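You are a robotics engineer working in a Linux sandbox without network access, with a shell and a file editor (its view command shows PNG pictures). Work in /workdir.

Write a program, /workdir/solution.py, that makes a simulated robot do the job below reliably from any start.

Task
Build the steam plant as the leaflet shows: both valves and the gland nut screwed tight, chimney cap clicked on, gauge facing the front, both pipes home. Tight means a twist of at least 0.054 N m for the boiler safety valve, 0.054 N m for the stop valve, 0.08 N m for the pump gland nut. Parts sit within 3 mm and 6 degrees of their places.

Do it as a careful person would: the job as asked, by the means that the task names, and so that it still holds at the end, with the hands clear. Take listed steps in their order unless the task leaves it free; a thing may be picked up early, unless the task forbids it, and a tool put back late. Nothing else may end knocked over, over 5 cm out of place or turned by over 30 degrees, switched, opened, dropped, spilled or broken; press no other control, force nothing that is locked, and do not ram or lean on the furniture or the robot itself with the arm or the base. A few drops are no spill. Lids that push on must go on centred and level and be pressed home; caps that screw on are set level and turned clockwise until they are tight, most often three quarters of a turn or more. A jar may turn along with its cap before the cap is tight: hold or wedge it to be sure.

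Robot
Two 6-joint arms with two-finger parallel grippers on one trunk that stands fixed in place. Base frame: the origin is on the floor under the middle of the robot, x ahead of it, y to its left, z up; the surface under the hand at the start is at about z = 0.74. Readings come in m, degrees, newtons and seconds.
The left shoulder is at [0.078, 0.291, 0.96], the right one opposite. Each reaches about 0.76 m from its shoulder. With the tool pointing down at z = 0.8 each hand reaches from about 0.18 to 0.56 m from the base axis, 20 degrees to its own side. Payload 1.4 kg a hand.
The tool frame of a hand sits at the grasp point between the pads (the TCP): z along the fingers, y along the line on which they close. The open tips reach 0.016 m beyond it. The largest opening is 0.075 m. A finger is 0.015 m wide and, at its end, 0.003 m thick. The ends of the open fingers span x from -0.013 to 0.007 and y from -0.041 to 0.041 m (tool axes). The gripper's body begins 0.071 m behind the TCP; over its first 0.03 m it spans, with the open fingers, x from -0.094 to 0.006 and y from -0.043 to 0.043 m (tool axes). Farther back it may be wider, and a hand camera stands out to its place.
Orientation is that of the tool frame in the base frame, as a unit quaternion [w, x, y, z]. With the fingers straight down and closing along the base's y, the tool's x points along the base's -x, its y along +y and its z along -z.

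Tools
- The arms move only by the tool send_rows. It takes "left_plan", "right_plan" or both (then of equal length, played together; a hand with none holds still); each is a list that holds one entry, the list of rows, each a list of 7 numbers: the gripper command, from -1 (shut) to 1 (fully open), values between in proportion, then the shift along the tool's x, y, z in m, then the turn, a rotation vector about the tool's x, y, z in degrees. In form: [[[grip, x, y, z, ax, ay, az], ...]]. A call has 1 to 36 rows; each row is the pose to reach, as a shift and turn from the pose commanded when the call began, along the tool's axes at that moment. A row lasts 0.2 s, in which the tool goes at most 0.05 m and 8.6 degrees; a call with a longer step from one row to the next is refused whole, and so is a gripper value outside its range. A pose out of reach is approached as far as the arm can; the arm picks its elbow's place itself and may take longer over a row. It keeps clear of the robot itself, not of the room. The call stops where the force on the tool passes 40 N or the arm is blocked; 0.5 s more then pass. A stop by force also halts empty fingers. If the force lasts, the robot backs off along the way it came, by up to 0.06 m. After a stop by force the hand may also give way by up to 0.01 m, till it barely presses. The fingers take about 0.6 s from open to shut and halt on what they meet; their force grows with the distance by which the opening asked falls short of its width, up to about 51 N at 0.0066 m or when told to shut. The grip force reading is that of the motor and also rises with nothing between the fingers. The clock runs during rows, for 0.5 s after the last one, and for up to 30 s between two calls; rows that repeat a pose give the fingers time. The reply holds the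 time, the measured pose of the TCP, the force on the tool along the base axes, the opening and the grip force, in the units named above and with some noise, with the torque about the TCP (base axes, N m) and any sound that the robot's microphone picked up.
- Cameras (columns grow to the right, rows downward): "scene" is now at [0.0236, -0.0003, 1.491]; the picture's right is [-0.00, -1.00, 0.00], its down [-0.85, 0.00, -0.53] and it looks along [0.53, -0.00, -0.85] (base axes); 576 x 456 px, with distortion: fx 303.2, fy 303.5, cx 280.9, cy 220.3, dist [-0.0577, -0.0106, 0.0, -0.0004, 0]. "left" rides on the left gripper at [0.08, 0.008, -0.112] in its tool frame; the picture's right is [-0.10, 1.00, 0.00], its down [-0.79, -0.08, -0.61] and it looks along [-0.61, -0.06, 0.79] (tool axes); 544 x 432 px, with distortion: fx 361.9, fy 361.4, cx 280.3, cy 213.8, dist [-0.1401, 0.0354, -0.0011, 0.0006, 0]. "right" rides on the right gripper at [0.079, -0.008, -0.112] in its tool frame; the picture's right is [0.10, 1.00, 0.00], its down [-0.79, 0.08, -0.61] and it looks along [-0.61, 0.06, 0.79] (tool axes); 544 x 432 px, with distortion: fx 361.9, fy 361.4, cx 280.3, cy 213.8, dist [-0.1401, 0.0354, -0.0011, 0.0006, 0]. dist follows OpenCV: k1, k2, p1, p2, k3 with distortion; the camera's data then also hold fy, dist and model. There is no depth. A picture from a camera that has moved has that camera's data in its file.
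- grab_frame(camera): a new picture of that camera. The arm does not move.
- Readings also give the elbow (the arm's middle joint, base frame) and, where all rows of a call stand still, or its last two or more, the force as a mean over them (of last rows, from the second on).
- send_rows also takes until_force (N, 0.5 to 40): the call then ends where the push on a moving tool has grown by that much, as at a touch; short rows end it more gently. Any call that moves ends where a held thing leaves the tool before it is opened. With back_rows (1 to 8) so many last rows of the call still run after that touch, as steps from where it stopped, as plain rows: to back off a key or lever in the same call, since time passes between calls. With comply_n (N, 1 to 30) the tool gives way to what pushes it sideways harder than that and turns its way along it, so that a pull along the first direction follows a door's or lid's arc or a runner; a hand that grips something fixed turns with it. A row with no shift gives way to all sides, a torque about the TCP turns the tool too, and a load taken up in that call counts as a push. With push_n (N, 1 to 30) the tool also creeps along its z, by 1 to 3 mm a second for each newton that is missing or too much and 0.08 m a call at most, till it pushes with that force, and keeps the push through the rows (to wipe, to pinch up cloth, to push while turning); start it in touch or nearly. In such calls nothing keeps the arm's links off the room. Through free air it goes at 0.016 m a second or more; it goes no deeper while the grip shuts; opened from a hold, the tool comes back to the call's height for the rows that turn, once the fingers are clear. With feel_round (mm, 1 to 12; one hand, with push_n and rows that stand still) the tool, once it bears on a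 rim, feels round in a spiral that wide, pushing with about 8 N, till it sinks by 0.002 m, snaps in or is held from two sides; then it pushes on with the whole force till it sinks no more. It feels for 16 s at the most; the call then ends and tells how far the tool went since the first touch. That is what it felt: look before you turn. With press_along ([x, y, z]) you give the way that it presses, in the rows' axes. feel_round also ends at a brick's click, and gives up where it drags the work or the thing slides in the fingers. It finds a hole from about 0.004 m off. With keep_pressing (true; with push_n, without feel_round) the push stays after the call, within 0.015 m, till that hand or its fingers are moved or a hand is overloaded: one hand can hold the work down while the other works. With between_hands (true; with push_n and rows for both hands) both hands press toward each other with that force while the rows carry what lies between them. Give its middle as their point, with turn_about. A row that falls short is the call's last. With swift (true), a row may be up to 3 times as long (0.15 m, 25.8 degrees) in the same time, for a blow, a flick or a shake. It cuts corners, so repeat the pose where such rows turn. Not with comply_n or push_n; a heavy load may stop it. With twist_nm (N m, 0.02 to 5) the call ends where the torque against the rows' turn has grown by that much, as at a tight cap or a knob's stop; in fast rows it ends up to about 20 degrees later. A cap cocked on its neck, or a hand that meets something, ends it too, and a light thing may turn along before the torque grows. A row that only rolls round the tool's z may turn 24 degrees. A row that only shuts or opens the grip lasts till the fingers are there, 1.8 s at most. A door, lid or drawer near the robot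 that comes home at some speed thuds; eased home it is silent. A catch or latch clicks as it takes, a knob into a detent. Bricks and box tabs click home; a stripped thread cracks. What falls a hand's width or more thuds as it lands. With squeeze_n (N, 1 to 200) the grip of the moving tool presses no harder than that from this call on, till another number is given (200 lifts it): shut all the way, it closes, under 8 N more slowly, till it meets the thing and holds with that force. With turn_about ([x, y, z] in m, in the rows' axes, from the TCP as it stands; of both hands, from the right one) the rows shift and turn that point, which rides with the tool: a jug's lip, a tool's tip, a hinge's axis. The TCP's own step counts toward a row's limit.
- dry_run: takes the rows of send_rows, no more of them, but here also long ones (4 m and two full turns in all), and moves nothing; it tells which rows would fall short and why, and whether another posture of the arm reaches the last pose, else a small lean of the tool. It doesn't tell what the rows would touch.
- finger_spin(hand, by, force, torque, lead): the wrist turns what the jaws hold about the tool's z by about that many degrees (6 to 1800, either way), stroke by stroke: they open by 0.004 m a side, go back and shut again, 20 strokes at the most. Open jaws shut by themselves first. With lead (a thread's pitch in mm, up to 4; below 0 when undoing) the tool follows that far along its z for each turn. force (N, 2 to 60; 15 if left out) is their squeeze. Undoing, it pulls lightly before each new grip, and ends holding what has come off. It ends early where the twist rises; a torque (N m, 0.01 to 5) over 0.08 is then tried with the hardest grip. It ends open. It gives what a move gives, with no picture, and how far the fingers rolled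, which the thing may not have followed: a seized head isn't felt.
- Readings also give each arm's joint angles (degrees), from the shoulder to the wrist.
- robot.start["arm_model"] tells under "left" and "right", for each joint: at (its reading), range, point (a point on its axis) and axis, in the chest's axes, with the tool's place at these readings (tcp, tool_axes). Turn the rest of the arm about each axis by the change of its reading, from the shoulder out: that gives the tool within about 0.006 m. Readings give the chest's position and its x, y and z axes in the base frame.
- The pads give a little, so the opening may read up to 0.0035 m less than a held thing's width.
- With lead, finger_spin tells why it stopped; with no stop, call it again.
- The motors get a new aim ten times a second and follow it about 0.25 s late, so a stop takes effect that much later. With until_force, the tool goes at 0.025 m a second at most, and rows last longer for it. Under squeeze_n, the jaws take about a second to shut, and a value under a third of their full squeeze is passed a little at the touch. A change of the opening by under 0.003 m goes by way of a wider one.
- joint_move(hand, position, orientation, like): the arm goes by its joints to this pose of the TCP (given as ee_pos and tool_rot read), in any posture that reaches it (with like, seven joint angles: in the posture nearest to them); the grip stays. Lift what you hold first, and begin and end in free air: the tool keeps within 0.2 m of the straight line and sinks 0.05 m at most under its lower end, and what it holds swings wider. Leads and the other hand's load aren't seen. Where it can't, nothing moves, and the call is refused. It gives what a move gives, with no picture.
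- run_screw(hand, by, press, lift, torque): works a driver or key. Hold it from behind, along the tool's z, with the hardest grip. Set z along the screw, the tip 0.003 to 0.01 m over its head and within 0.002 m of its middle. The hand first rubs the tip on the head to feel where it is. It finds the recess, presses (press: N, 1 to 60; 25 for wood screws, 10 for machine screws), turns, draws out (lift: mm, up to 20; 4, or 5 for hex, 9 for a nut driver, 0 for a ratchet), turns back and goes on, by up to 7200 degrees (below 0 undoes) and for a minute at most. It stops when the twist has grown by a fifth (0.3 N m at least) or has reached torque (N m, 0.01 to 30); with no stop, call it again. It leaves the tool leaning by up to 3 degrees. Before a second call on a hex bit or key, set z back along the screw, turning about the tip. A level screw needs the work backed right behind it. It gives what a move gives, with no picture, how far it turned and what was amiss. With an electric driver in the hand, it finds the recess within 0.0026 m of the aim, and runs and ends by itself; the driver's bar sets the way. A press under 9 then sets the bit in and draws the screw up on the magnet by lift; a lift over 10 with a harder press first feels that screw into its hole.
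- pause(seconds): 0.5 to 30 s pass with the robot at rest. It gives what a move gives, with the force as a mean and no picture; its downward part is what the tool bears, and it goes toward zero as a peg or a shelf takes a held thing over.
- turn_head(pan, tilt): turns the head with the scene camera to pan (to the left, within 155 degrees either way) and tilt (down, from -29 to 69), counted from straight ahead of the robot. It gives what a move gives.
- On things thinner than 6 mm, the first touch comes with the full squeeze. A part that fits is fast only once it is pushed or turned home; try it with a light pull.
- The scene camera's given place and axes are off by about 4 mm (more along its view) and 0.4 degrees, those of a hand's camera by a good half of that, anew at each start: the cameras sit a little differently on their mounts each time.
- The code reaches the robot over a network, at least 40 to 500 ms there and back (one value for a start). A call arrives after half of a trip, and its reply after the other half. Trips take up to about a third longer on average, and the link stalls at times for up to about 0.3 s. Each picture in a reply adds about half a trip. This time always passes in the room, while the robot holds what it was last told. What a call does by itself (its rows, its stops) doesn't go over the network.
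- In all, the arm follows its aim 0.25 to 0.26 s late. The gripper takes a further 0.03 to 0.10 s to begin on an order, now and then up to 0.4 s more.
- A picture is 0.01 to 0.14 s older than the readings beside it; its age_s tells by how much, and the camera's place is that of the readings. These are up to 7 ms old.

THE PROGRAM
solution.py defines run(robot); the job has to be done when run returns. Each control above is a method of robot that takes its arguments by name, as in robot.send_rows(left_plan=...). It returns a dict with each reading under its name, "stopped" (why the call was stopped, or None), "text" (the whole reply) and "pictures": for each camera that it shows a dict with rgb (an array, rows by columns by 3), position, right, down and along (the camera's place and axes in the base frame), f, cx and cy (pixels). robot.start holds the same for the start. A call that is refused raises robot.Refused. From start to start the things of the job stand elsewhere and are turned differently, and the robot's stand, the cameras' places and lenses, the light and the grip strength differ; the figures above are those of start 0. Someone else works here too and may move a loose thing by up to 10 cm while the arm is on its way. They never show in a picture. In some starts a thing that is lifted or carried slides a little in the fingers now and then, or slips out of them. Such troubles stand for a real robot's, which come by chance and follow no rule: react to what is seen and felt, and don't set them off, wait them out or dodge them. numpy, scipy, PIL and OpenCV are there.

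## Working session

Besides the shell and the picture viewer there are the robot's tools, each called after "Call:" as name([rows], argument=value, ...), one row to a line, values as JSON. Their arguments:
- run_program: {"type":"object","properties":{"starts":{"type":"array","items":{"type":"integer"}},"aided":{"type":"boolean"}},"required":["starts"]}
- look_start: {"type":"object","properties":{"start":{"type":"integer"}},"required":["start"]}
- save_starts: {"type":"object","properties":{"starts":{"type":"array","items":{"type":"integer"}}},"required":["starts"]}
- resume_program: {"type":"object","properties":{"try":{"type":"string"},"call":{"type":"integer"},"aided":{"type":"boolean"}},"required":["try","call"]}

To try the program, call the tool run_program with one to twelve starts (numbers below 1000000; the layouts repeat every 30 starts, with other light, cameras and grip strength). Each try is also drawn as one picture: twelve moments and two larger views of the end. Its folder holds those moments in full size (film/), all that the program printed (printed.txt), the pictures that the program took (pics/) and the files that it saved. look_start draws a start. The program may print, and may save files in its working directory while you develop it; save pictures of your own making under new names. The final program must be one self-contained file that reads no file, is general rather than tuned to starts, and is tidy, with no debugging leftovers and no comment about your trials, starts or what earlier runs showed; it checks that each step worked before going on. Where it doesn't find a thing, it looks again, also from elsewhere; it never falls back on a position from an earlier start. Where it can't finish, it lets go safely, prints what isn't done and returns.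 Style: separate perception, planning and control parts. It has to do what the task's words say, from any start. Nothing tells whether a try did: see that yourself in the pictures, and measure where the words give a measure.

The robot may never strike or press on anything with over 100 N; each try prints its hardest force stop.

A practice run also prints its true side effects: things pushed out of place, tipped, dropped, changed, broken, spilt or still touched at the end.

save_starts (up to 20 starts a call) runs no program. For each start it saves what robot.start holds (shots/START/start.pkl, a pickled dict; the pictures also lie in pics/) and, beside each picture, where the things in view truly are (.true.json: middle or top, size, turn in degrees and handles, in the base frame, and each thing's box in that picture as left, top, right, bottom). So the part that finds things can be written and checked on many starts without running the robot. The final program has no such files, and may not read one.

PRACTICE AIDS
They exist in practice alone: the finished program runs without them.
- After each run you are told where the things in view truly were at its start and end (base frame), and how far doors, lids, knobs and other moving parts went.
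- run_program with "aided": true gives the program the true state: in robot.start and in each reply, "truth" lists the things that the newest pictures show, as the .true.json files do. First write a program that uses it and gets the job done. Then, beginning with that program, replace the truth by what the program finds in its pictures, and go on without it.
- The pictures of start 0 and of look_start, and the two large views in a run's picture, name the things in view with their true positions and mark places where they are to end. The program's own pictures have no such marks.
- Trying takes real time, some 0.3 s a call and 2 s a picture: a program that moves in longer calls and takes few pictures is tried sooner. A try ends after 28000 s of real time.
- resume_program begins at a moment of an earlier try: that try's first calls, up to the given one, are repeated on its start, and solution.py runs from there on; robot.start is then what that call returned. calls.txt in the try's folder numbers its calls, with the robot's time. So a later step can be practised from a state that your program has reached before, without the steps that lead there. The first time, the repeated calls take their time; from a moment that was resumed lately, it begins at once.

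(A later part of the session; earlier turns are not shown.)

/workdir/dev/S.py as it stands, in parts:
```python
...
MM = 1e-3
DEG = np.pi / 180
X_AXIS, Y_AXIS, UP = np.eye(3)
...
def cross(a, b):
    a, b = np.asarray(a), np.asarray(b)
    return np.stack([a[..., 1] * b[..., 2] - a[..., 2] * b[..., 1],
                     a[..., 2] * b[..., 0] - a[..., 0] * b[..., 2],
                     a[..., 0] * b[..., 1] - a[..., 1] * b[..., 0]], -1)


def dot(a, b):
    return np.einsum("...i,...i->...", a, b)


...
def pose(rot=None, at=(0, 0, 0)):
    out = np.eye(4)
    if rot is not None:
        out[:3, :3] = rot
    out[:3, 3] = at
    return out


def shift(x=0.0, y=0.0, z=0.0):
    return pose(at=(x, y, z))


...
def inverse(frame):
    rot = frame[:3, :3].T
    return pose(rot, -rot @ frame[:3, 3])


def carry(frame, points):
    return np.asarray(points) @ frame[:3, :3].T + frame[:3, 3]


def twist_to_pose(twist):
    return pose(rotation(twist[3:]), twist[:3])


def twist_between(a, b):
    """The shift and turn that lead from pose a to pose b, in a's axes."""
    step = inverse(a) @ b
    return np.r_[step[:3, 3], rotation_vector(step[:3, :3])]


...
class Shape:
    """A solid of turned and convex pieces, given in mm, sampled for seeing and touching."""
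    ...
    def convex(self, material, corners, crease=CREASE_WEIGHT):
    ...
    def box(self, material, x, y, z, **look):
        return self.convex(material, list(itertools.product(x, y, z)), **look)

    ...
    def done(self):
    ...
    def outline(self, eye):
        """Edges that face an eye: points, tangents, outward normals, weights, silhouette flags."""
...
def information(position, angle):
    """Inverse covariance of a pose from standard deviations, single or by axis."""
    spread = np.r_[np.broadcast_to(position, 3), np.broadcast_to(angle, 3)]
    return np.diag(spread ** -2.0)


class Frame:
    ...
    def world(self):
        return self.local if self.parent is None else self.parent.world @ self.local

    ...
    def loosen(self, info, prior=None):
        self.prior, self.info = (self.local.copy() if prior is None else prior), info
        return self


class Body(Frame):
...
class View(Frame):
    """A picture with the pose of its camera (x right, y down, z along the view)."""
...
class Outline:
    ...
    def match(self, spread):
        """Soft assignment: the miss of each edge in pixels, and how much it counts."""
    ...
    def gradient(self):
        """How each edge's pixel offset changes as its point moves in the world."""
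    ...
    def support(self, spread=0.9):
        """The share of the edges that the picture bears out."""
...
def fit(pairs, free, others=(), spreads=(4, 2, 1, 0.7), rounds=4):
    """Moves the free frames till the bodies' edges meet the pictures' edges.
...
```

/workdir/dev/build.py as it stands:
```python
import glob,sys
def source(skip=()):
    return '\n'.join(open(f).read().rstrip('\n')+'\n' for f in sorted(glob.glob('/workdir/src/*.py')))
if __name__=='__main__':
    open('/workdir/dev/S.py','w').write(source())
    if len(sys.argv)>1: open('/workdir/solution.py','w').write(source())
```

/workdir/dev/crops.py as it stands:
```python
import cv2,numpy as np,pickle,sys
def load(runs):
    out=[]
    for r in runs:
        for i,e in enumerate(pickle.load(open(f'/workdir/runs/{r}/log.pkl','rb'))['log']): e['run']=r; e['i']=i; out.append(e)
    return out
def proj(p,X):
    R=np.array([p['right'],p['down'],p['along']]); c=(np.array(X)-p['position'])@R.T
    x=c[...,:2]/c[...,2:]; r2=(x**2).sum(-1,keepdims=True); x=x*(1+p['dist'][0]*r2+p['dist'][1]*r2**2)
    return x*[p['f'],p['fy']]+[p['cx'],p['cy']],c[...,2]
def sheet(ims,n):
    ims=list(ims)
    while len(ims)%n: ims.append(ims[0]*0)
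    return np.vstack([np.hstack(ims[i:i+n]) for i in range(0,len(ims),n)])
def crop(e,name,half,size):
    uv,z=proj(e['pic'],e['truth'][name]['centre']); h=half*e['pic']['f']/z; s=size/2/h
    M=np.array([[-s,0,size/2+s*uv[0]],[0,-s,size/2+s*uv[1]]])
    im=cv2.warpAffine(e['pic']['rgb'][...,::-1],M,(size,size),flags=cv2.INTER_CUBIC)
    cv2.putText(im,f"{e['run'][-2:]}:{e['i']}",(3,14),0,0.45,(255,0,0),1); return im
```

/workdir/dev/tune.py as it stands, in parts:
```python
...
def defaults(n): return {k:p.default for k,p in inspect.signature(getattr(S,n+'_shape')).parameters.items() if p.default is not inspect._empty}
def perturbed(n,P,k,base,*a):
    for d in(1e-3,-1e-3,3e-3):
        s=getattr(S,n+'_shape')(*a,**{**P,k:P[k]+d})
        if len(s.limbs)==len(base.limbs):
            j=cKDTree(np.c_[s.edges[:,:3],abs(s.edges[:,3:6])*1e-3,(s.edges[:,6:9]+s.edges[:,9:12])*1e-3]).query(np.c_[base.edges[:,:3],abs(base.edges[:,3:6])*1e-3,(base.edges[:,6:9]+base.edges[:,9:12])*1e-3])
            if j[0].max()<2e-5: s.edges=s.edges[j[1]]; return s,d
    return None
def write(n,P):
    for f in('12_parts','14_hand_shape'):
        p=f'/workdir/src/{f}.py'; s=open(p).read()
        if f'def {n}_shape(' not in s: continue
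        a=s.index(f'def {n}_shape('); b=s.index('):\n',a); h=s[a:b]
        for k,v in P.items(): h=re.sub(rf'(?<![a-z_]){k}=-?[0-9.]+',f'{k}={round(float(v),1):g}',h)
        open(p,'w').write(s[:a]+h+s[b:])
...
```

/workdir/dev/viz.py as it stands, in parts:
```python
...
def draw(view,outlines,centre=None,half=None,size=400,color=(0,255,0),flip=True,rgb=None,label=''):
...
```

View /tmp/a.png

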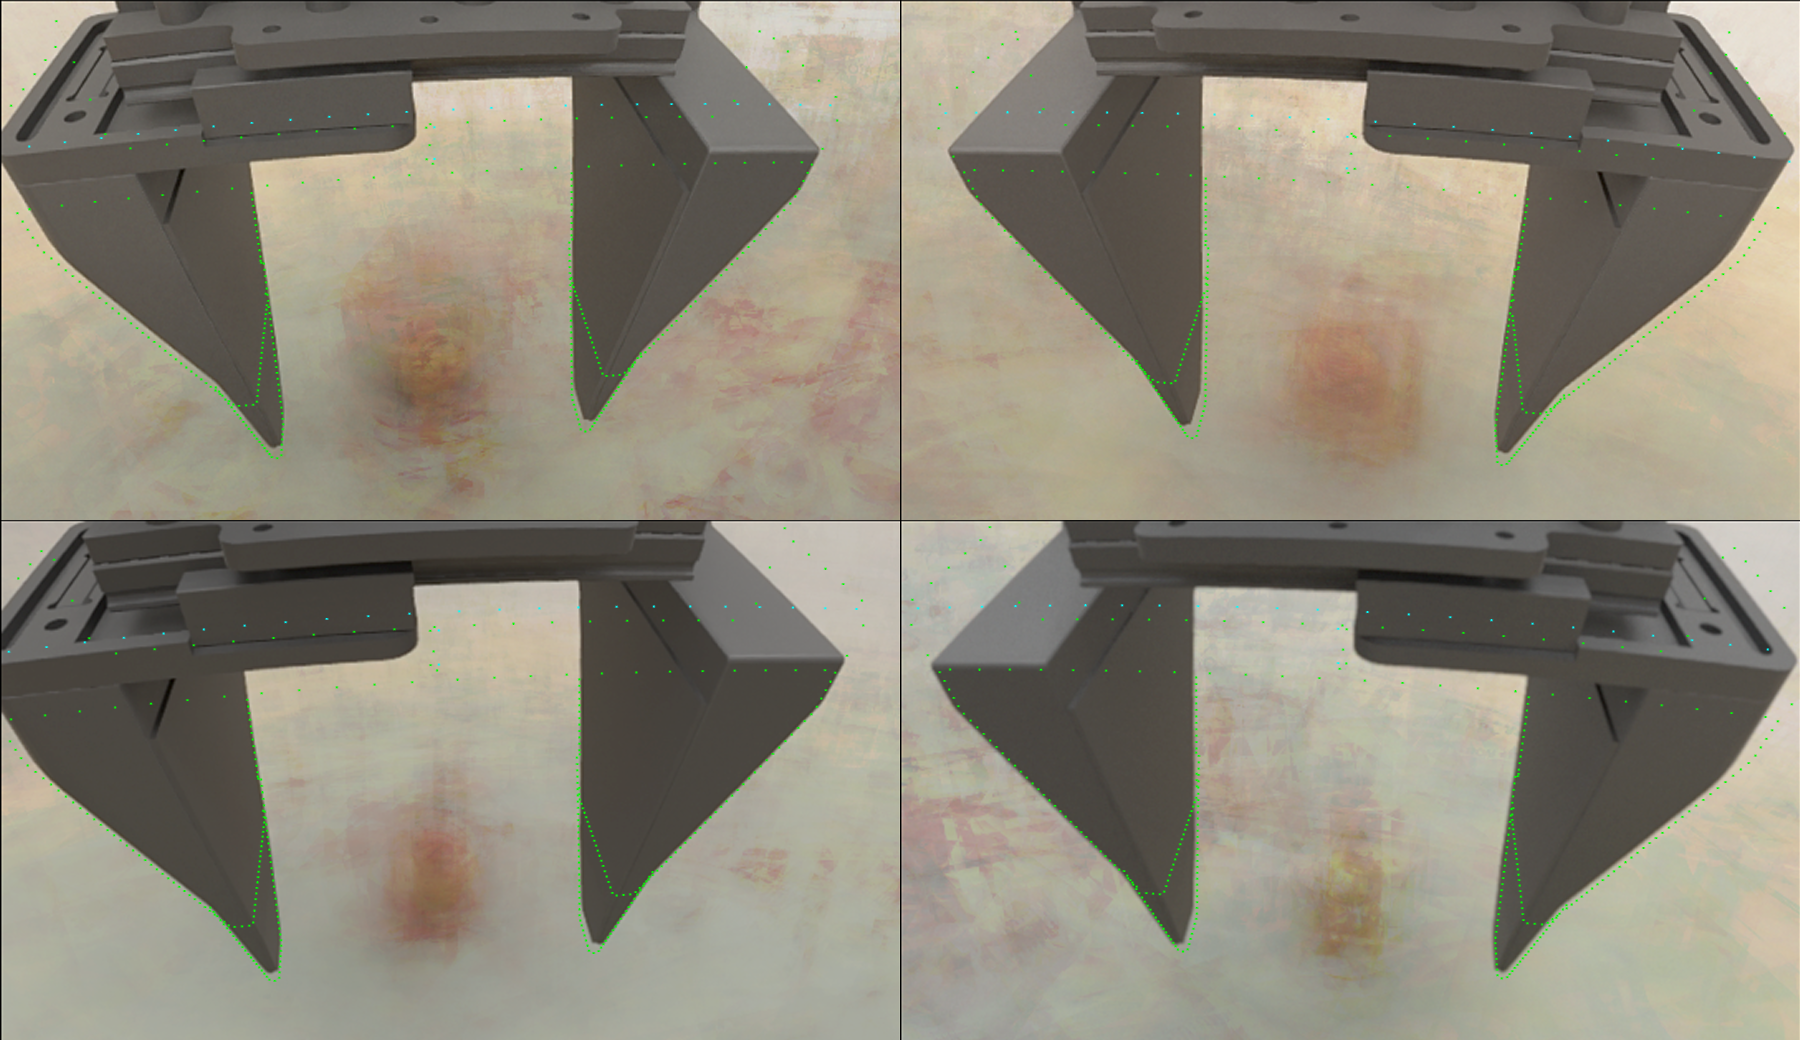

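```bash
cd /workdir/dev; cat > ../src/14_hand_shape.py <<'E'

# The gripper in its tool frame; a finger's y counts outward from its pad.

def finger_shape(side, tip=15.7, tip_back=-4, tip_front=4, tip_inner=0, tip_thick=2.5, waist=-12,
                 waist_back=-27, waist_inner=0, waist_thick=6.5, heel=-55, heel_back=-62,
                 heel_inner=2.5, heel_thick=23, front=6.5, root=-66):
    def section(z, x, y):
        return [(a, side * b, z) for a in x for b in y]

    joint = section(waist, (waist_back, front), (waist_inner, waist_thick))
    shape = Shape(1.2 * MM, 4 * MM)
    shape.convex(BLACK, joint + section(tip, (tip_back, tip_front), (tip_inner, tip_thick)), crease=0)
    shape.convex(BLACK, joint + [corner for z in (heel, root) for corner in section(
        z, (heel_back, front), (heel_inner, heel_thick))], crease=0).done()
    height = shape.edges[:, 2] / MM
    shape.edges = shape.edges[(abs(height - waist) > 0.01) & (height > heel + 10)]
    return shape


def slider_shape(side):
    across = (-88, 7) if side > 0 else (-94, 1)
    return Shape(5 * MM, 6 * MM).box(BLACK, across, (-37 * side, 24 * side), (-73, -64)).done()


def palm_shape():
    shape = Shape(5 * MM, 6 * MM).box(BLACK, (-94, 7), (-43, 43), (-101, -71))
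    shape.convex(BLACK, [(-44 + 36 * np.cos(a), 36 * np.sin(a), z) for z in (-101, -200)
                         for a in np.arange(8) * np.pi / 4])
    return shape.done()
E
python3 build.py; cat > fing3.py <<'E'
from tune import *
from scipy.optimize import minimize
IT=pickle.load(open('fing.pkl','rb')); P=defaults('finger'); keys=['tip_back','tip_front','tip_inner','tip_thick','waist','waist_back','waist_inner','waist_thick','heel_inner','heel_thick']; P0=dict(P)
V=[View(p,M).loosen(information(1*MM,.15*DEG)) for M,p,g in IT]
for spread in (4,3,2,2,1.5,1,1,.7,.7):
    sh={s:S.finger_shape(s,**P) for s in(1,-1)}; PS={(s,k):perturbed('finger',P,k,sh[s],s) for s in sh for k in keys}
    N=len(keys); H=np.eye(N)*.5; g=-.5*np.array([P[k]-P0[k] for k in keys]); OO=[]
    for v in V:
        B=[Body('f',sh[s],shift(y=s*.0375)) for s in(1,-1)]; O,_=fit([(v,b) for b in B],[v],B,(spread,spread),3); OO.append(list(O.values()))
        Hc=v.info.copy(); gc=-v.info@twist_between(v.prior,v.local); W=np.zeros((N,6))
        for s,o in zip((1,-1),O.values()):
            m,w=o.match(spread); gr=o.gradient(); X=carry(o.body.world,o.points); l=gr@v.world[:3,:3]; Jc=-np.c_[l,cross(carry(inverse(v.world),X),l)]; eye=carry(inverse(o.body.world),v.world[:3,3])
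            J=np.stack([dot(PS[s,k][0].outline(eye)[0][o.index]-o.points,gr)/PS[s,k][1] if PS[s,k] else m*0 for k in keys],1)
            H+=(J.T*w)@J; g+=(J.T*w)@m; W+=(J.T*w)@Jc; Hc+=(Jc.T*w)@Jc; gc+=(Jc.T*w)@m
        K=W@np.linalg.inv(Hc); H-=K@W.T; g-=K@gc
    x=np.linalg.solve(H,g)
    for k,d in zip(keys,x): P[k]+=d
    print(spread,np.mean([o.support() for O in OO for o in O]),{k:round(float(P[k]),1) for k in keys},[k for k in PS if not PS[k]])
for v in V: t=twist_between(v.prior,v.local); print(t[:3]*1e3,t[3:]/DEG,carry(v.prior,carry(inverse(v.local),np.zeros(3)))*1e3)
write('finger',P)
cv2.imwrite('/tmp/a.png',sheet([draw(v,O,size=900,rgb=np.uint8(255*(p['rgb']/255)**.6))[:520] for v,O,(M,p,g) in zip(V[:4],OO,IT)],2))
E
python3 fing3.py; python3 build.py
```

```text
4 0.7340117118930869 {'tip_back': -7.3, 'tip_front': 4.2, 'tip_inner': 0.7, 'tip_thick': 3.6, 'waist': -13.3, 'waist_back': -28.7, 'waist_inner': 0.5, 'waist_thick': 7.0, 'heel_inner': 2.4, 'heel_thick': 24.0} []
3 0.8988617880364332 {'tip_back': -7.7, 'tip_front': 4.5, 'tip_inner': 0.7, 'tip_thick': 3.6, 'waist': -13.7, 'waist_back': -29.6, 'waist_inner': 0.8, 'waist_thick': 7.1, 'heel_inner': 2.3, 'heel_thick': 24.1} []
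2 0.9193353767522583 {'tip_back': -7.7, 'tip_front': 4.6, 'tip_inner': 0.7, 'tip_thick': 3.6, 'waist': -13.8, 'waist_back': -29.9, 'waist_inner': 0.8, 'waist_thick': 7.1, 'heel_inner': 2.3, 'heel_thick': 24.2} []
2 0.9207832837175396 {'tip_back': -7.7, 'tip_front': 4.6, 'tip_inner': 0.7, 'tip_thick': 3.6, 'waist': -13.8, 'waist_back': -30.0, 'waist_inner': 0.9, 'waist_thick': 7.1, 'heel_inner': 2.3, 'heel_thick': 24.2} []
1.5 0.9227100453169987 {'tip_back': -7.7, 'tip_front': 4.6, 'tip_inner': 0.7, 'tip_thick': 3.6, 'waist': -13.8, 'waist_back': -30.0, 'waist_inner': 0.9, 'waist_thick': 7.2, 'heel_inner': 2.3, 'heel_thick': 24.2} []
1 0.9237255314604621 {'tip_back': -7.7, 'tip_front': 4.6, 'tip_inner': 0.7, 'tip_thick': 3.6, 'waist': -13.8, 'waist_back': -30.0, 'waist_inner': 0.9, 'waist_thick': 7.2, 'heel_inner': 2.3, 'heel_thick': 24.2} []
1 0.9239490403127597 {'tip_back': -7.7, 'tip_front': 4.6, 'tip_inner': 0.7, 'tip_thick': 3.6, 'waist': -13.8, 'waist_back': -30.0, 'waist_inner': 0.9, 'waist_thick': 7.2, 'heel_inner': 2.3, 'heel_thick': 24.2} []
0.7 0.9242279411086904 {'tip_back': -7.7, 'tip_front': 4.6, 'tip_inner': 0.7, 'tip_thick': 3.6, 'waist': -13.8, 'waist_back': -30.0, 'waist_inner': 0.9, 'waist_thick': 7.2, 'heel_inner': 2.3, 'heel_thick': 24.2} []
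0.7 0.9243601276671154 {'tip_back': -7.7, 'tip_front': 4.6, 'tip_inner': 0.7, 'tip_thick': 3.6, 'waist': -13.8, 'waist_back': -30.0, 'waist_inner': 0.9, 'waist_thick': 7.2, 'heel_inner': 2.3, 'heel_thick': 24.2} []
[ 0.38 -0.92 -0.53] [0.06 0.05 0.08] [-1.11 -0.61 -0.23]
[-0.77 -1.48  0.86] [ 0.06 -0.05 -0.06] [-0.67  0.98 -1.66]
[ 0.26 -0.46  0.13] [0.03 0.05 0.13] [-0.3  -0.43 -0.43]
[-0.85 -0.08 -0.8 ] [ 0.02 -0.04 -0.07] [-0.5   0.99  0.55]
[0.11 0.58 0.2 ] [0.02 0.01 0.04] [ 0.55 -0.07  0.17]
[-0.14 -2.42  0.43] [ 0.12 -0.02 -0.09] [-1.87  0.38 -2.01]
[-0.01 -0.54  0.66] [ 0.04  0.   -0.03] [-0.11 -0.   -0.91]
[-0.28 -2.24 -0.7 ] [ 0.03 -0.03 -0.13] [-2.22  0.6  -0.87]
```

View /tmp/a.png

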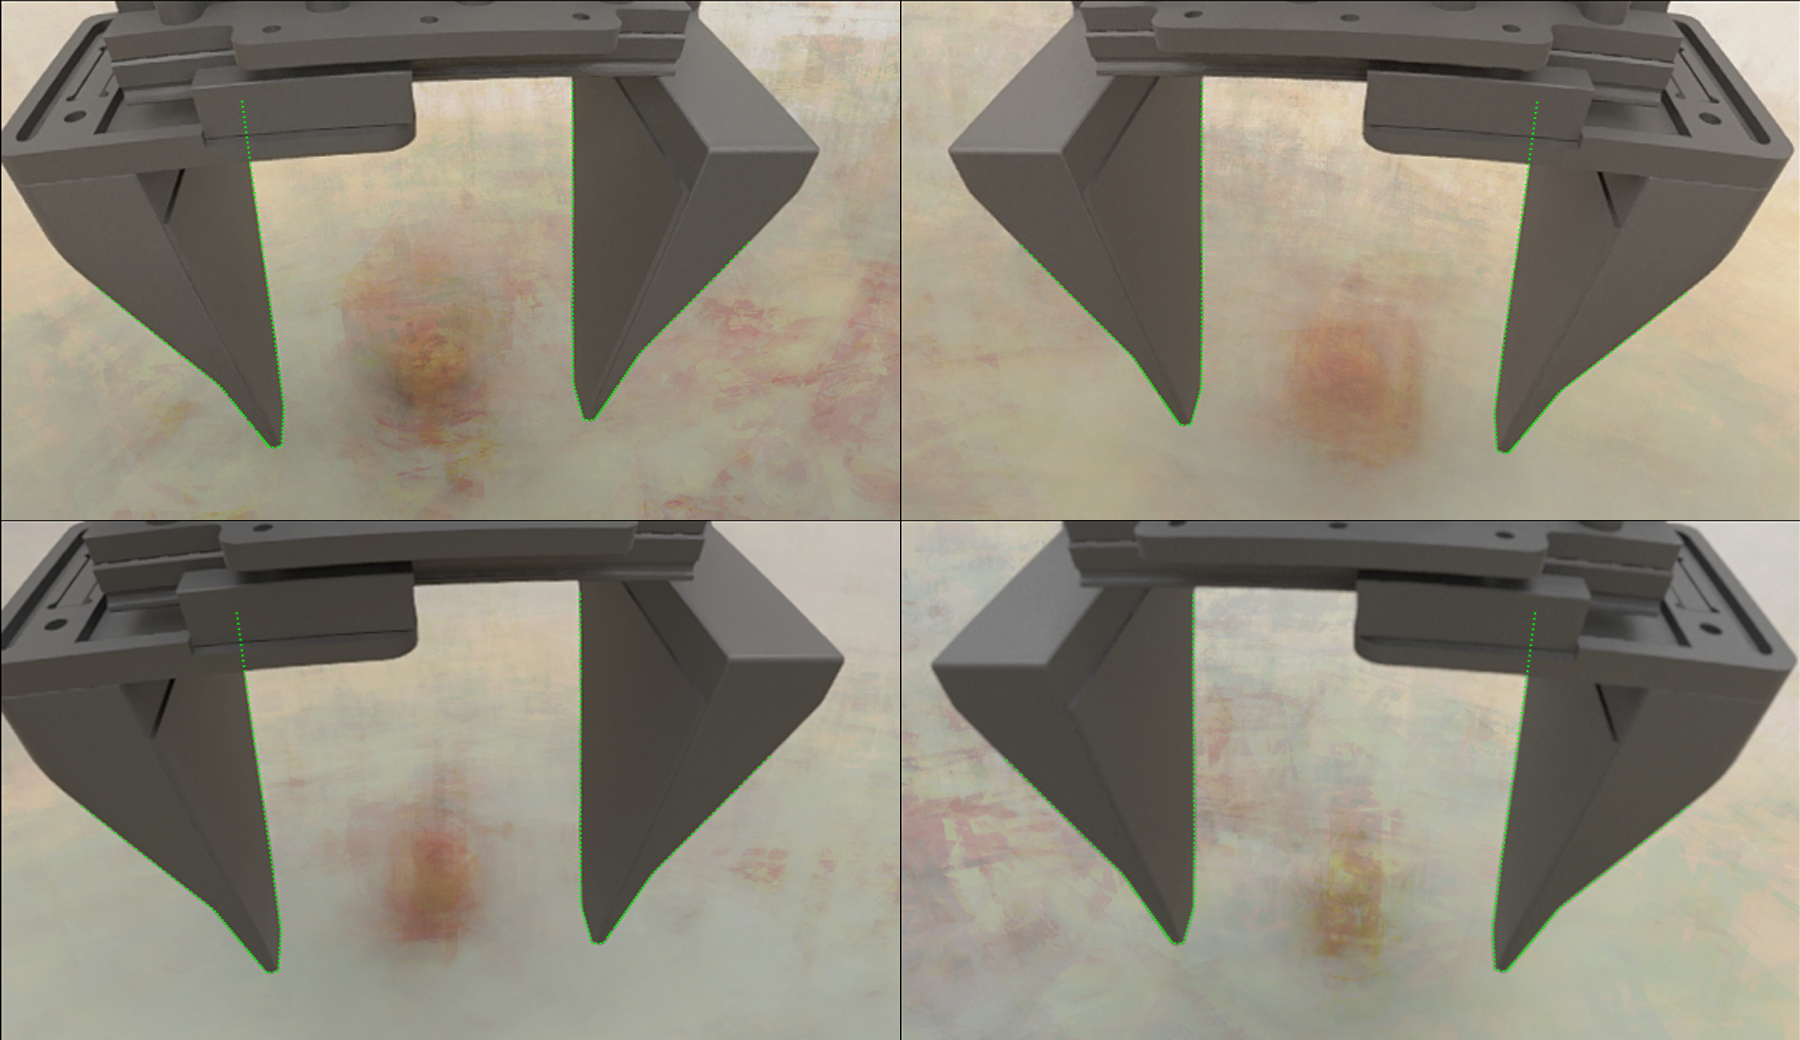

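```bash
cd /workdir/dev; python3 - <<'E'
from tune import *
P=defaults('finger')
for k in('tip_back','tip_front','waist_back','heel_back','front'): P[k]+=.7
for k in('tip','waist','heel'): P[k]+=.5
write('finger',P)
E
cat > ../src/30_arm.py <<'E'

# =============================================================================
# Planning: the model of an arm
# =============================================================================

JOINT_AXES = (2, 1, 1, 1, 0, 2)
LINKS = np.array([(20, 0, 0), (0, 0, 264), (245, 0, 60), (0, 0, -74), (0, 0, 0),
                  (-44, 0, -166.3)]) * MM
FLIP = np.diag([-1.0, 1.0, -1.0])
UPPER_ARM, FOREARM = np.linalg.norm(LINKS[1]), np.linalg.norm(LINKS[2])
FOREARM_SLANT = np.arctan2(LINKS[2, 0], LINKS[2, 2])
MASSES = (0, 1.47, 1.0, 0, 0.85, 0.9)
MASS_SHARES = (0, 0.5, 0.5, 0, 0, 0.4)
COMPLIANCE = np.array([0, 0.04, 0.02, 0.34, 1.33, 0]) * DEG
LEAST_ELBOW_BEND = 16 * DEG

# The errors of an arm: its stand (6), its joints' zeros (6) and its camera's mount (6).
STAND, ZEROS, MOUNT = slice(0, 6), slice(6, 12), slice(12, 18)
ERROR_MEAN = np.r_[0, 0, 0, 0, -0.95 * DEG, 0, np.zeros(6), 0, 0, 0, -0.3 * DEG, 0, 0]
ERROR_SPREAD = np.r_[np.array([9, 6, 5]) * MM, np.array([0.3, 0.5, 0.4]) * DEG,
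                     np.array([0.4, 0.4, 0.6, 2.3, 2.3, 2.6]) * DEG,
                     np.full(3, 2.5 * MM), np.full(3, 0.25 * DEG)]


def axis_rotations(axis, angles):
    out = np.zeros(np.shape(angles) + (3, 3))
    i, j = (axis + 1) % 3, (axis + 2) % 3
    out[..., axis, axis] = 1
    out[..., i, i] = out[..., j, j] = np.cos(angles)
    out[..., j, i] = np.sin(angles)
    out[..., i, j] = -out[..., j, i]
    return out


def forward(base, angles):
    """The tool's poses, the joints' places (the TCP last) and their axes, for joint angles."""
    angles = np.asarray(angles)
    rot = np.broadcast_to(base[:3, :3], angles.shape[:-1] + (3, 3))
    places, axes = [np.broadcast_to(base[:3, 3], angles.shape[:-1] + (3,))], []
    for joint, (axis, link) in enumerate(zip(JOINT_AXES, LINKS)):
        axes.append(rot[..., axis])
        rot = rot @ axis_rotations(axis, angles[..., joint])
        places.append(places[-1] + rot @ link)
    tool = np.zeros(angles.shape[:-1] + (4, 4))
    tool[..., :3, :3], tool[..., :3, 3], tool[..., 3, 3] = rot @ FLIP, places[-1], 1
    return tool, np.stack(places, -2), np.stack(axes, -2)


def backward(base, tools):
    """The elbow-up joint angles for tool poses; beyond reach the elbow is straight."""
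    local = inverse(base) @ tools
    rot = local[..., :3, :3] @ FLIP
    wrist = local[..., :3, 3] - rot @ LINKS[5]
    yaw = np.arctan2(wrist[..., 1], wrist[..., 0])
    rot = axis_rotations(2, -yaw) @ rot
    lean = np.arctan2(rot[..., 0, 2], rot[..., 2, 2])
    out = np.hypot(wrist[..., 0], wrist[..., 1]) - LINKS[3, 2] * np.sin(lean) - LINKS[0, 0]
    up = wrist[..., 2] - LINKS[3, 2] * np.cos(lean)
    bend = np.arccos(np.clip((out ** 2 + up ** 2 - UPPER_ARM ** 2 - FOREARM ** 2)
                             / (2 * UPPER_ARM * FOREARM), -1, 1))
    shoulder = np.arctan2(out, up) - np.arctan2(FOREARM * np.sin(bend),
                                                UPPER_ARM + FOREARM * np.cos(bend))
    elbow = bend - FOREARM_SLANT
    return np.stack([yaw, shoulder, elbow, lean - shoulder - elbow,
                     -np.arcsin(np.clip(rot[..., 1, 2], -1, 1)),
                     np.arctan2(rot[..., 1, 0], rot[..., 1, 1])], -1)


def sag(angles):
    """How far the weight of the arm bends each joint past its motor."""
    _, places, axes = forward(np.eye(4), angles)
    centres = places[..., :-1, :] + np.diff(places, axis=-2) * np.array(MASS_SHARES)[:, None]
    weights = 9.81 * np.array(MASSES)[:, None]
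    moment = np.cumsum((centres * weights)[..., ::-1, :], -2)[..., ::-1, :]
    lever = moment - places[..., :-1, :] * np.cumsum(weights[::-1], 0)[::-1]
    return COMPLIANCE * dot(cross(lever, -UP), axes)


def quaternion_pose(position, quaternion):
    return pose(Rotation.from_quat(np.roll(quaternion, -1)).as_matrix(), position)


def camera_pose(picture):
    axes = np.array([picture["right"], picture["down"], picture["along"]]).T
    return pose(Rotation.from_matrix(axes).as_matrix(), picture["position"])


class ArmModel:
    """An arm as its motors read it, and the estimate of how the true arm differs from that."""

    def __init__(self, side, start):
        self.side = side
        model = start["arm_model"][side]
        chest = camera_pose(dict(zip(("right", "down", "along"), start["chest axes"]),
                                 position=start["chest position"]))
        self.base = chest @ shift(*model["point"][0][:2], model["point"][1][2])
        ends = [self.angles(readings) for readings in np.transpose(model["range"])]
        self.low, self.high = np.minimum(*ends), np.maximum(*ends)
        self.low[2] = LEAST_ELBOW_BEND - FOREARM_SLANT
        self.mount = inverse(self.read_pose(start)) @ camera_pose(start["pictures"][side])
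        self.error, self.covariance = ERROR_MEAN.copy(), np.diag(ERROR_SPREAD ** 2)

    def angles(self, readings):
        sign = 1 if self.side == "left" else -1
        return ((np.delete(readings, 2) - [0, 0, 90, 90, 90, 0]) * [-sign, 1, 1, 1, sign, sign]) * DEG

    def read_pose(self, reply):
        return quaternion_pose(reply[self.side + "_ee_pos"], reply[self.side + "_tool_rot"])

    def read_angles(self, reply):
        """The joint angles, refined by the more finely rounded tool position."""
        angles = self.angles(reply[self.side + "_joint angles"])
        tool, places, axes = forward(self.base, angles)
        lever = cross(axes, places[-1] - places[:-1]).T
        miss = reply[self.side + "_ee_pos"] - tool[:3, 3]
        return angles + lever.T @ np.linalg.solve(lever @ lever.T + 0.005 * np.eye(3), miss)

    def chain(self, angles, error=None):
        error = self.error if error is None else error
        return forward(self.base @ twist_to_pose(error[STAND]), angles + error[ZEROS] + sag(angles))

    def tool(self, angles):
        """The true pose of the tool at these motor angles."""
        return self.chain(angles)[0]

    def solve(self, tools, exact=True):
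        """The motor angles that truly bring the tool to these poses."""
        angles = backward(self.base @ twist_to_pose(self.error[STAND]), tools)
        return angles - self.error[ZEROS] - (sag(angles) if exact else 0)

    def leeway(self, angles):
        """The distance to the nearest joint limit; below zero a pose is out of reach."""
        low = self.low - self.error[ZEROS] * [0, 0, 1, 0, 0, 0]
        return np.minimum(angles - low, self.high - angles).min(-1)

    def camera_mount(self, error=None):
        return self.mount @ twist_to_pose((self.error if error is None else error)[MOUNT])

    def camera(self, angles, error=None):
        return self.chain(angles, error)[0] @ self.camera_mount(error)

    def expect(self, predict):
        """A pose that depends on the errors, its derivative by them and its covariance."""
        centre, step = predict(self.error), 1e-5
        jacobian = np.transpose([twist_between(centre, predict(self.error + step * one)) / step
                                 for one in np.eye(len(self.error))])
        return centre, jacobian, jacobian @ self.covariance @ jacobian.T

    def learn(self, jacobian, spread, correction, remaining):
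        """Takes in a pose that a fit moved by correction, from covariance spread to remaining."""
        gain = self.covariance @ jacobian.T @ np.linalg.inv(spread)
        self.error = self.error + gain @ correction
        self.covariance = self.covariance - gain @ (spread - remaining) @ gain.T
E
python3 build.py; python3 - <<'E'
from viz import *
import pickle
for run in ('009_start0','009_start16'):
    st=pickle.load(open(f'/workdir/runs/{run}/log.pkl','rb'))['start']; A=ArmModel('left',st); rec=pickle.load(open(f'/workdir/runs/{run}/rec.pkl','rb'))
    a=A.read_angles(st); print(twist_between(forward(A.base,a)[0],A.read_pose(st))*1e3, (backward(A.base,forward(A.base,a)[0])-a)/DEG, sag(a)/DEG, twist_between(A.tool(A.solve(A.tool(a))),A.tool(a))*1e3)
    last=None
    for i,r in enumerate(rec):
        c=backward(A.base,r['cmd']); a=A.read_angles(r)
        if last is not None and (run=='009_start0' and (i%2==0 or r['tag'] in('self','')) and r['tag']!='grip' or r['tag'] in('self','pause')): print(r['tag'][:5].ljust(5),'dc',(c-last)/DEG,' lag',(c-a)/DEG,np.array(r['left_contact_force']))
        last=c
E
```

```text
[-0.   -0.01  0.01  1.84 -0.02  0.12] [-0. -0. -0.  0. -0.  0.] [ 0.    0.28  0.11 -0.05  0.1  -0.  ] [-0.01 -0.01  0.01  0.04 -0.03  0.  ]
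      dc [ -1.25   9.59  12.7  -22.28   0.53   1.13]  lag [-0.27  0.95 -0.7   0.11  0.27  0.27] [-1.3  0.3 -0.3]
step0 dc [ 0.08  0.3  -0.49  0.19 -0.04 -0.08]  lag [-0.15  0.85 -0.91  0.18  0.24  0.19] [-4.2  2.3 -0.2]
step0 dc [ 0.08  0.3  -0.49  0.2  -0.04 -0.08]  lag [-0.13  0.66 -0.69  0.27  0.26  0.05] [-1.8  0.4 -0.2]
step0 dc [ 0.08  0.3  -0.5   0.2  -0.03 -0.07]  lag [-0.05  0.23 -0.01 -0.04  0.19 -0.1 ] [-2.1  1.1 -0.8]
step0 dc [ 0.08  0.3  -0.51  0.21 -0.03 -0.07]  lag [ 0.05  0.24 -0.02 -0.02  0.1  -0.24] [-1.5  0.2  0.3]
step0 dc [-0.08 -0.31  0.51 -0.21  0.03  0.07]  lag [ 0.06  0.01  0.49 -0.3   0.11 -0.15] [ 0.3 -0.4 -0.1]
step0 dc [-0.08 -0.3   0.51 -0.2   0.03  0.07]  lag [-0.08 -0.41  0.11 -0.25  0.18  0.  ] [ 1.8 -0.9 -0.6]
step0 dc [-0.08 -0.3   0.5  -0.2   0.03  0.07]  lag [-0.11 -0.49  0.34 -0.38  0.16  0.05] [ 1.8 -1.3 -0.7]
step0 dc [-0.08 -0.3   0.49 -0.19  0.04  0.08]  lag [-0.13 -0.48  0.22 -0.28  0.22  0.1 ] [-1.   0.4 -0.8]
step0 dc [-0.08 -0.29  0.48 -0.19  0.04  0.08]  lag [-0.12 -0.57  0.34 -0.3   0.28  0.06] [ 2.9 -1.3  0.5]
step0 dc [-0.09 -0.29  0.48 -0.19  0.04  0.08]  lag [-0.02 -0.51  0.44 -0.46  0.28  0.01] [ 1.8 -1.   0.7]
step0 dc [-0.09 -0.29  0.47 -0.18  0.04  0.08]  lag [-0.23 -0.65  0.64 -0.54  0.34  0.17] [1.1 0.  0.3]
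step0 dc [-0.09 -0.29  0.46 -0.18  0.04  0.08]  lag [-0.34 -0.46  0.3  -0.41  0.4   0.33] [ 2.2 -0.2  0.3]
step0 dc [ 0.09  0.28 -0.46  0.18 -0.04 -0.08]  lag [-0.17 -0.3  -0.14 -0.12  0.32  0.12] [-0.8  0.2 -2. ]
step0 dc [ 0.09  0.29 -0.47  0.18 -0.04 -0.08]  lag [-0.1   0.21 -0.29  0.09  0.25  0.06] [-1.4  0.6 -0.5]
step0 dc [ 0.09  0.29 -0.47  0.18 -0.04 -0.08]  lag [-0.01  0.39 -0.35  0.15  0.18 -0.1 ] [-2.6  1.7 -1.6]
step0 dc [ 0.09  0.29 -0.48  0.19 -0.04 -0.08]  lag [ 0.06  0.38 -0.43  0.2   0.11 -0.25] [-1.2  1.6  0.3]
step1 dc [ 0.17 -0.14  0.24 -0.09 -0.07 -0.16]  lag [ 0.27  0.06  0.03  0.13 -0.02 -0.38] [ 0.9 -0.8  0.3]
step1 dc [ 0.17 -0.14  0.23 -0.09 -0.07 -0.16]  lag [ 0.17 -0.17  0.14 -0.03 -0.08 -0.39] [ 1.3 -1.3  0.5]
step1 dc [ 0.17 -0.14  0.23 -0.09 -0.07 -0.16]  lag [ 0.11 -0.46  0.24 -0.17 -0.19 -0.21] [ 1.9 -0.2 -0.2]
step1 dc [ 0.18 -0.14  0.22 -0.09 -0.07 -0.16]  lag [ 0.01 -0.72  0.63 -0.31 -0.16 -0.13] [ 1.2 -1.2  0.4]
step1 dc [-0.18  0.14 -0.22  0.09  0.07  0.16]  lag [ 0.02 -0.57  0.29 -0.23 -0.16 -0.03] [ 0.3  0.1 -0.6]
step1 dc [-0.17  0.14 -0.23  0.09  0.07  0.16]  lag [-0.13 -0.3  -0.14 -0.08 -0.01  0.09] [ 0.   0.  -0.3]
step1 dc [-0.17  0.14 -0.23  0.09  0.07  0.16]  lag [-0.21 -0.02 -0.54  0.11  0.13  0.21] [-0.7  0.4  0.9]
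step1 dc [-0.17  0.14 -0.24  0.09  0.07  0.16]  lag [-0.13  0.27 -0.4   0.15  0.18  0.12] [-0.6 -0.3  0.4]
step1 dc [-0.17  0.14 -0.24  0.1   0.07  0.16]  lag [-0.09  0.41 -0.46  0.28  0.22  0.13] [-1.6  1.3  0.1]
step1 dc [-0.17  0.15 -0.24  0.1   0.07  0.15]  lag [-0.18  0.34 -0.57  0.35  0.28  0.14] [-2.1  1.3 -0.2]
step1 dc [-0.17  0.15 -0.25  0.1   0.07  0.15]  lag [-0.03  0.04  0.07  0.12  0.13  0.05] [-2.1  1.   0.3]
step1 dc [-0.17  0.15 -0.25  0.1   0.07  0.15]  lag [-0.08  0.29 -0.42  0.32  0.16  0.16] [-4.   2.3  0.6]
step1 dc [ 0.17 -0.15  0.26 -0.11 -0.07 -0.15]  lag [-0.04  0.02 -0.03  0.29  0.18  0.05] [-0.1  0.1  0.1]
step1 dc [ 0.17 -0.15  0.25 -0.1  -0.07 -0.15]  lag [ 0.09 -0.24  0.22  0.06  0.03 -0.15] [ 3.2 -1.7 -1. ]
step1 dc [ 0.17 -0.15  0.25 -0.1  -0.07 -0.15]  lag [ 0.12 -0.45  0.35 -0.21 -0.01 -0.26] [ 1.   0.1 -0.3]
step1 dc [ 0.17 -0.15  0.24 -0.1  -0.07 -0.16]  lag [ 0.13 -0.47  0.34 -0.32 -0.17 -0.27] [ 1.3 -1.4 -0.7]
step2 dc [ 0.   -0.1  -0.19  0.29  0.    0.  ]  lag [ 0.09 -0.75  0.31 -0.1  -0.15 -0.22] [ 1.9 -1.4 -0.3]
step2 dc [ 0.   -0.1  -0.19  0.29  0.    0.  ]  lag [ 0.03 -0.3  -0.24  0.28 -0.13 -0.23] [ 3.1 -2.9 -0.7]
step2 dc [ 0.   -0.1  -0.2   0.29  0.    0.  ]  lag [ 0.11 -0.49 -0.2  -0.   -0.24 -0.22] [-0.8 -0.5 -0.7]
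step2 dc [ 0.   -0.09 -0.2   0.29  0.    0.  ]  lag [ 0.13 -0.45 -0.15  0.07 -0.23 -0.23] [-0.6 -0.3  0.2]
step2 dc [ 0.    0.09  0.2  -0.3   0.    0.  ]  lag [ 0.06 -0.37 -0.12 -0.08 -0.16 -0.22] [-0.6  0.  -0.6]
step2 dc [ 0.    0.1   0.2  -0.29  0.    0.  ]  lag [ 0.03 -0.2   0.43 -0.57 -0.13 -0.13] [ 0.  -0.1  0.7]
step2 dc [ 0.    0.1   0.19 -0.29  0.    0.  ]  lag [ 0.07 -0.01  0.68 -0.58 -0.16 -0.22] [-0.3  0.5  1. ]
step2 dc [ 0.    0.1   0.19 -0.29  0.    0.  ]  lag [ 0.1   0.13  0.52 -0.59 -0.14 -0.22] [-2.1  1.2  0.3]
step2 dc [ 0.    0.1   0.18 -0.29  0.    0.  ]  lag [ 0.07  0.15  0.46 -0.4  -0.15 -0.22] [ 1.3 -1.2 -0.3]
step2 dc [ 0.    0.11  0.18 -0.29  0.    0.  ]  lag [ 0.03  0.2   0.4  -0.41 -0.13 -0.13] [-2.2  1.3  0.3]
step2 dc [ 0.    0.11  0.18 -0.29  0.    0.  ]  lag [ 0.08  0.14  0.72 -0.74 -0.15 -0.22] [-0.6  0.4 -0.1]
step2 dc [ 0.    0.11  0.17 -0.29  0.    0.  ]  lag [ 0.06  0.09  0.76 -0.58 -0.16 -0.22] [-0.3  0.2  0.1]
step2 dc [ 0.   -0.12 -0.17  0.28  0.    0.  ]  lag [ 0.06  0.05  0.55 -0.31 -0.16 -0.22] [0.2 0.5 1. ]
step2 dc [ 0.   -0.11 -0.17  0.29  0.    0.  ]  lag [ 0.08 -0.17  0.25 -0.19 -0.15 -0.22] [-2.2  1.6 -0.4]
step2 dc [ 0.   -0.11 -0.18  0.29  0.    0.  ]  lag [ 0.01 -0.34  0.07 -0.03 -0.14 -0.12] [-0.5 -0.8 -0.6]
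step2 dc [ 0.   -0.11 -0.18  0.29  0.    0.  ]  lag [ 0.04 -0.56  0.11 -0.15 -0.13 -0.13] [-1.3 -0.1 -1.2]
pause dc [0. 0. 0. 0. 0. 0.]  lag [ 0.07 -0.52 -0.04 -0.04 -0.15 -0.12] [-1.1  0.6 -0.3]
pause dc [0. 0. 0. 0. 0. 0.]  lag [ 0.07 -0.51 -0.03 -0.03 -0.15 -0.12] [ 0.1 -0.3 -0.3]
pause dc [0. 0. 0. 0. 0. 0.]  lag [ 0.07 -0.5  -0.02 -0.03 -0.15 -0.12] [ 0.1 -0.2  0.2]
      dc [  0.    -2.38 -23.74  26.13   0.     0.  ]  lag [ 0.13  0.02  1.12 -0.66 -0.13 -0.13] [-4.4  2.1 -1.7]
      dc [ 46.16 -40.67  53.66 -31.21 -14.51 -15.47]  lag [-0.11  0.06  0.94 -1.43 -0.05  0.21] [3.1 1.7 1.2]
self  dc [-51.21  42.16 -45.56  46.6   14.05  45.62]  lag [-0.11  0.15  0.11  0.1  -0.49  0.12] [-0.2  0.9 -0.9]
self  dc [  1.74  -4.65   7.19 -22.54  -0.21 -31.7 ]  lag [ 0.3  -0.83  0.65 -0.34 -0.51 -0.48] [ 1.6 -0.7 -0.1]
self  dc [  0.6   -9.59  14.15  15.44   0.21 119.36]  lag [-0.44 -0.17 -0.03  0.21  0.09  1.38] [ 1.6 -0.3  0. ]
self  dc [  -9.15   14.13  -21.16    7.03    0.   -150.85]  lag [-0.13 -0.72  0.72 -0.27  0.01 -0.17] [ 0.  -0.5 -0.5]
self  dc [ 12.85 -25.2   47.42 -70.48 -15.13  18.96]  lag [ 0.3  -0.12  0.17 -0.53 -0.23  0.59] [ 0.1 -0.4  0.3]
self  dc [  4.15   6.21  30.18 -72.67  -8.84  10.88]  lag [ 0.09  0.38  0.11 -0.14 -0.16 -0.03] [-1.9  0.7  1.9]
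self  dc [  4.34  -4.16 -24.56  66.89   2.6   73.06]  lag [ 0.24  0.18 -0.38  0.5  -0.38  0.02] [-3.   0.8  0.3]
[ 0.01  0.    0.01  1.58  1.   -1.49] [-0. -0.  0. -0. -0. -0.] [ 0.    0.33  0.11 -0.04  0.15 -0.  ] [-0.01 -0.02  0.01  0.06 -0.02  0.  ]
pause dc [0. 0. 0. 0. 0. 0.]  lag [ 0.08 -0.45 -0.21  0.15 -0.36 -0.08] [-0.1 -0.6 -1. ]
pause dc [0. 0. 0. 0. 0. 0.]  lag [ 0.08 -0.43 -0.19  0.15 -0.36 -0.08] [0.  0.6 0.3]
pause dc [0. 0. 0. 0. 0. 0.]  lag [ 0.07 -0.41 -0.2   0.18 -0.36 -0.08] [-0.8  0.2  0. ]
self  dc [-51.24  42.17 -45.52  46.55  14.06  45.66]  lag [-0.15  0.87 -1.18  0.41 -0.09  0.06] [-1.6  1.9 -0.1]
self  dc [  1.74  -4.65   7.18 -22.53  -0.2  -31.71]  lag [ 0.12 -0.38  0.44 -0.57 -0.19 -0.25] [ 2.5 -1.1  0.8]
self  dc [  0.6   -9.59  14.13  15.45   0.2  119.37]  lag [-0.4  -0.64  0.41  0.16 -0.1   1.52] [-1.1  0.8 -0.5]
self  dc [  -9.15   14.13  -21.15    7.01    0.   -150.85]  lag [-0.2   0.02 -0.28  0.13 -0.02 -0.13] [-0.5  0.9 -0.4]
self  dc [ 12.85 -25.2   47.4  -70.46 -15.1   18.95]  lag [-0.03 -0.63  0.53 -0.56 -0.01  0.51] [-0.8 -0.3 -0.4]
self  dc [  4.15   6.22  30.18 -72.68  -8.83  10.86]  lag [ 0.08  0.46  0.34 -0.84 -0.13  0.27] [ 0.  -0.5  0.7]
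self  dc [  4.34  -4.17 -24.55  66.89   2.58  73.08]  lag [ 0.11  0.19 -0.2   0.29  0.02  0.24] [-2.4 -0.5  0.7]
```

```bash
cd /workdir/dev; python3 - <<'E'
from viz import *
import pickle
for run in ('009_start0','009_start16'):
    st=pickle.load(open(f'/workdir/runs/{run}/log.pkl','rb'))['start']; A=ArmModel('left',st); rec=pickle.load(open(f'/workdir/runs/{run}/rec.pkl','rb'))
    Lg=[];Ta=[];W=[]
    for r in rec:
        if not r['tag'].startswith('step'): continue
        c=backward(A.base,r['cmd']); a=A.read_angles(r); T,P,X=forward(A.base,a); J=np.c_[cross(X,P[-1]-P[:-1]),X]
        Lg.append(c-a); Ta.append(-J@np.r_[r['left_contact_force'],r['left_torque']]); W.append(np.r_[r['left_contact_force'],r['left_torque']])
    Lg=np.array(Lg);Ta=np.array(Ta)
    for j in range(6): print(j,np.polyfit(Lg[:,j],Ta[:,j],1),np.corrcoef(Lg[:,j],Ta[:,j])[0,1].round(2),Ta[:,j].std().round(3),(Lg[:,j].std()/DEG).round(2))
    print(np.std(W,0)); print(rec[5]['text']); print([r['text'] for r in rec if r['tag']=='pause'][0])
E
```

```text
0 [21.15  0.01] 0.19 0.241 0.12
1 [-12.46  -0.06] -0.23 0.341 0.37
2 [43.44 -0.11] 0.46 0.648 0.4
3 [-28.77  -0.08] -0.31 0.463 0.29
4 [-3.16  0.01] -0.12 0.083 0.19
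5 [5.57 0.  ] 0.51 0.034 0.18
[1.77 1.01 0.6  0.03 0.03 0.03]
t: 12.0
left_ee_pos: [0.4959, 0.0902, 0.8612]
left_tool_rot: [0.213, 0.211, 0.953, -0.049]
left_contact_force: [-1.8, 1.2, -0.5]
left_torque: [-0.03, 0.0, 0.03]
left_finger_gap: 0.075
left_grip_force: 0.1
left_joint angles: [25.7, 37.2, 0.0, 83.3, 34.3, 90.1, 0.7]
left_elbow: [0.2221, 0.222, 1.1699]
right_ee_pos: [0.2518, -0.4507, 0.9995]
right_tool_rot: [0.0, 0.002, 1.0, -0.004]
right_contact_force: [0.7, 0.0, 0.6]
right_torque: [0.02, -0.03, -0.03]
right_finger_gap: 0.075
right_grip_force: 0.0
right_joint angles: [-32.4, 1.6, 0.0, 98.6, 79.7, 90.3, -32.3]
right_elbow: [0.0828, -0.315, 1.2239]
left joints allow a turn about the tool's z of: [120.0, -120.0]
chest position: [-0.0001, -0.0001, 0.96]
chest axes: [[1.0, 0.0, 0.0], [0.0, 1.0, 0.0], [0.0, 0.0, 1.0]]
head pan, tilt: [0.0, 51.9]
t: 110.8
left_ee_pos: [0.4887, 0.0904, 0.8556]
left_tool_rot: [0.207, 0.211, 0.954, -0.045]
left_contact_force: [-1.1, 0.6, -0.3]
left_mean force: [-0.35, 0.12, -0.61]
left_torque: [0.01, -0.05, -0.01]
left_finger_gap: 0.075
left_grip_force: 0.1
left_joint angles: [26.2, 36.9, 0.0, 85.0, 33.7, 90.6, 1.1]
left_elbow: [0.2199, 0.221, 1.1709]
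right_ee_pos: [0.2505, -0.4505, 0.9997]
right_tool_rot: [-0.001, 0.002, 1.0, -0.003]
right_contact_force: [-0.1, 1.3, 0.1]
right_mean force: [0.36, -0.05, -0.15]
right_torque: [-0.03, -0.01, -0.03]
right_finger_gap: 0.075
right_grip_force: 0.0
right_joint angles: [-32.5, 1.4, 0.0, 98.8, 79.7, 90.3, -32.4]
right_elbow: [0.082, -0.314, 1.224]
chest position: [-0.0001, -0.0001, 0.96]
chest axes: [[1.0, 0.0, 0.0], [0.0, 1.0, 0.0], [0.0, 0.0, 1.0]]
head pan, tilt: [0.0, 51.9]
0 [18.36 -0.02] 0.16 0.272 0.14
1 [-8.92 -0.01] -0.15 0.331 0.31
2 [65.86 -0.14] 0.64 0.571 0.32
3 [-38.3   -0.08] -0.51 0.376 0.28
4 [-7.19 -0.03] -0.23 0.098 0.18
5 [4.73 0.  ] 0.39 0.04 0.19
[1.34 1.08 0.62 0.03 0.03 0.02]
t: 13.2
left_ee_pos: [0.4451, 0.039, 0.8608]
left_tool_rot: [0.213, 0.21, 0.953, -0.047]
left_contact_force: [-2.1, 0.5, 0.3]
left_torque: [-0.01, -0.02, 0.0]
left_finger_gap: 0.075
left_grip_force: 0.1
left_joint angles: [34.8, 33.4, 0.0, 89.6, 32.1, 94.2, 9.0]
left_elbow: [0.196, 0.2058, 1.18]
right_ee_pos: [0.2495, -0.4506, 0.9985]
right_tool_rot: [-0.004, 0.001, 1.0, -0.002]
right_contact_force: [0.2, -0.3, -0.8]
right_torque: [-0.02, 0.0, -0.02]
right_finger_gap: 0.075
right_grip_force: 0.1
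right_joint angles: [-32.6, 1.6, 0.0, 98.9, 79.8, 90.4, -32.5]
right_elbow: [0.0831, -0.315, 1.224]
left joints allow a turn about the tool's z of: [130.0, -110.0]
chest position: [0.0001, -0.0, 0.96]
chest axes: [[1.0, 0.0, 0.0], [0.0, 1.0, 0.0], [0.0, 0.0, 1.0]]
head pan, tilt: [0.0, 52.0]
t: 118.0
left_ee_pos: [0.4391, 0.0411, 0.8557]
left_tool_rot: [0.209, 0.211, 0.954, -0.043]
left_contact_force: [-0.1, -0.6, -1.0]
left_mean force: [0.0, -0.11, -0.6]
left_torque: [-0.01, 0.01, 0.01]
left_finger_gap: 0.075
left_grip_force: 0.0
left_joint angles: [35.1, 33.1, 0.0, 91.2, 31.5, 94.6, 9.2]
left_elbow: [0.1939, 0.206, 1.181]
right_ee_pos: [0.2501, -0.4506, 0.9993]
right_tool_rot: [-0.003, 0.0, 1.0, -0.002]
right_contact_force: [-0.5, 0.1, -0.4]
right_mean force: [0.22, -0.07, -0.19]
right_torque: [-0.05, 0.01, 0.0]
right_finger_gap: 0.075
right_grip_force: 0.1
right_joint angles: [-32.6, 1.5, 0.0, 98.7, 79.9, 90.3, -32.6]
right_elbow: [0.083, -0.3139, 1.224]
chest position: [0.0001, -0.0, 0.96]
chest axes: [[1.0, 0.0, 0.0], [0.0, 1.0, 0.0], [0.0, 0.0, 1.0]]
head pan, tilt: [0.0, 52.0]
```

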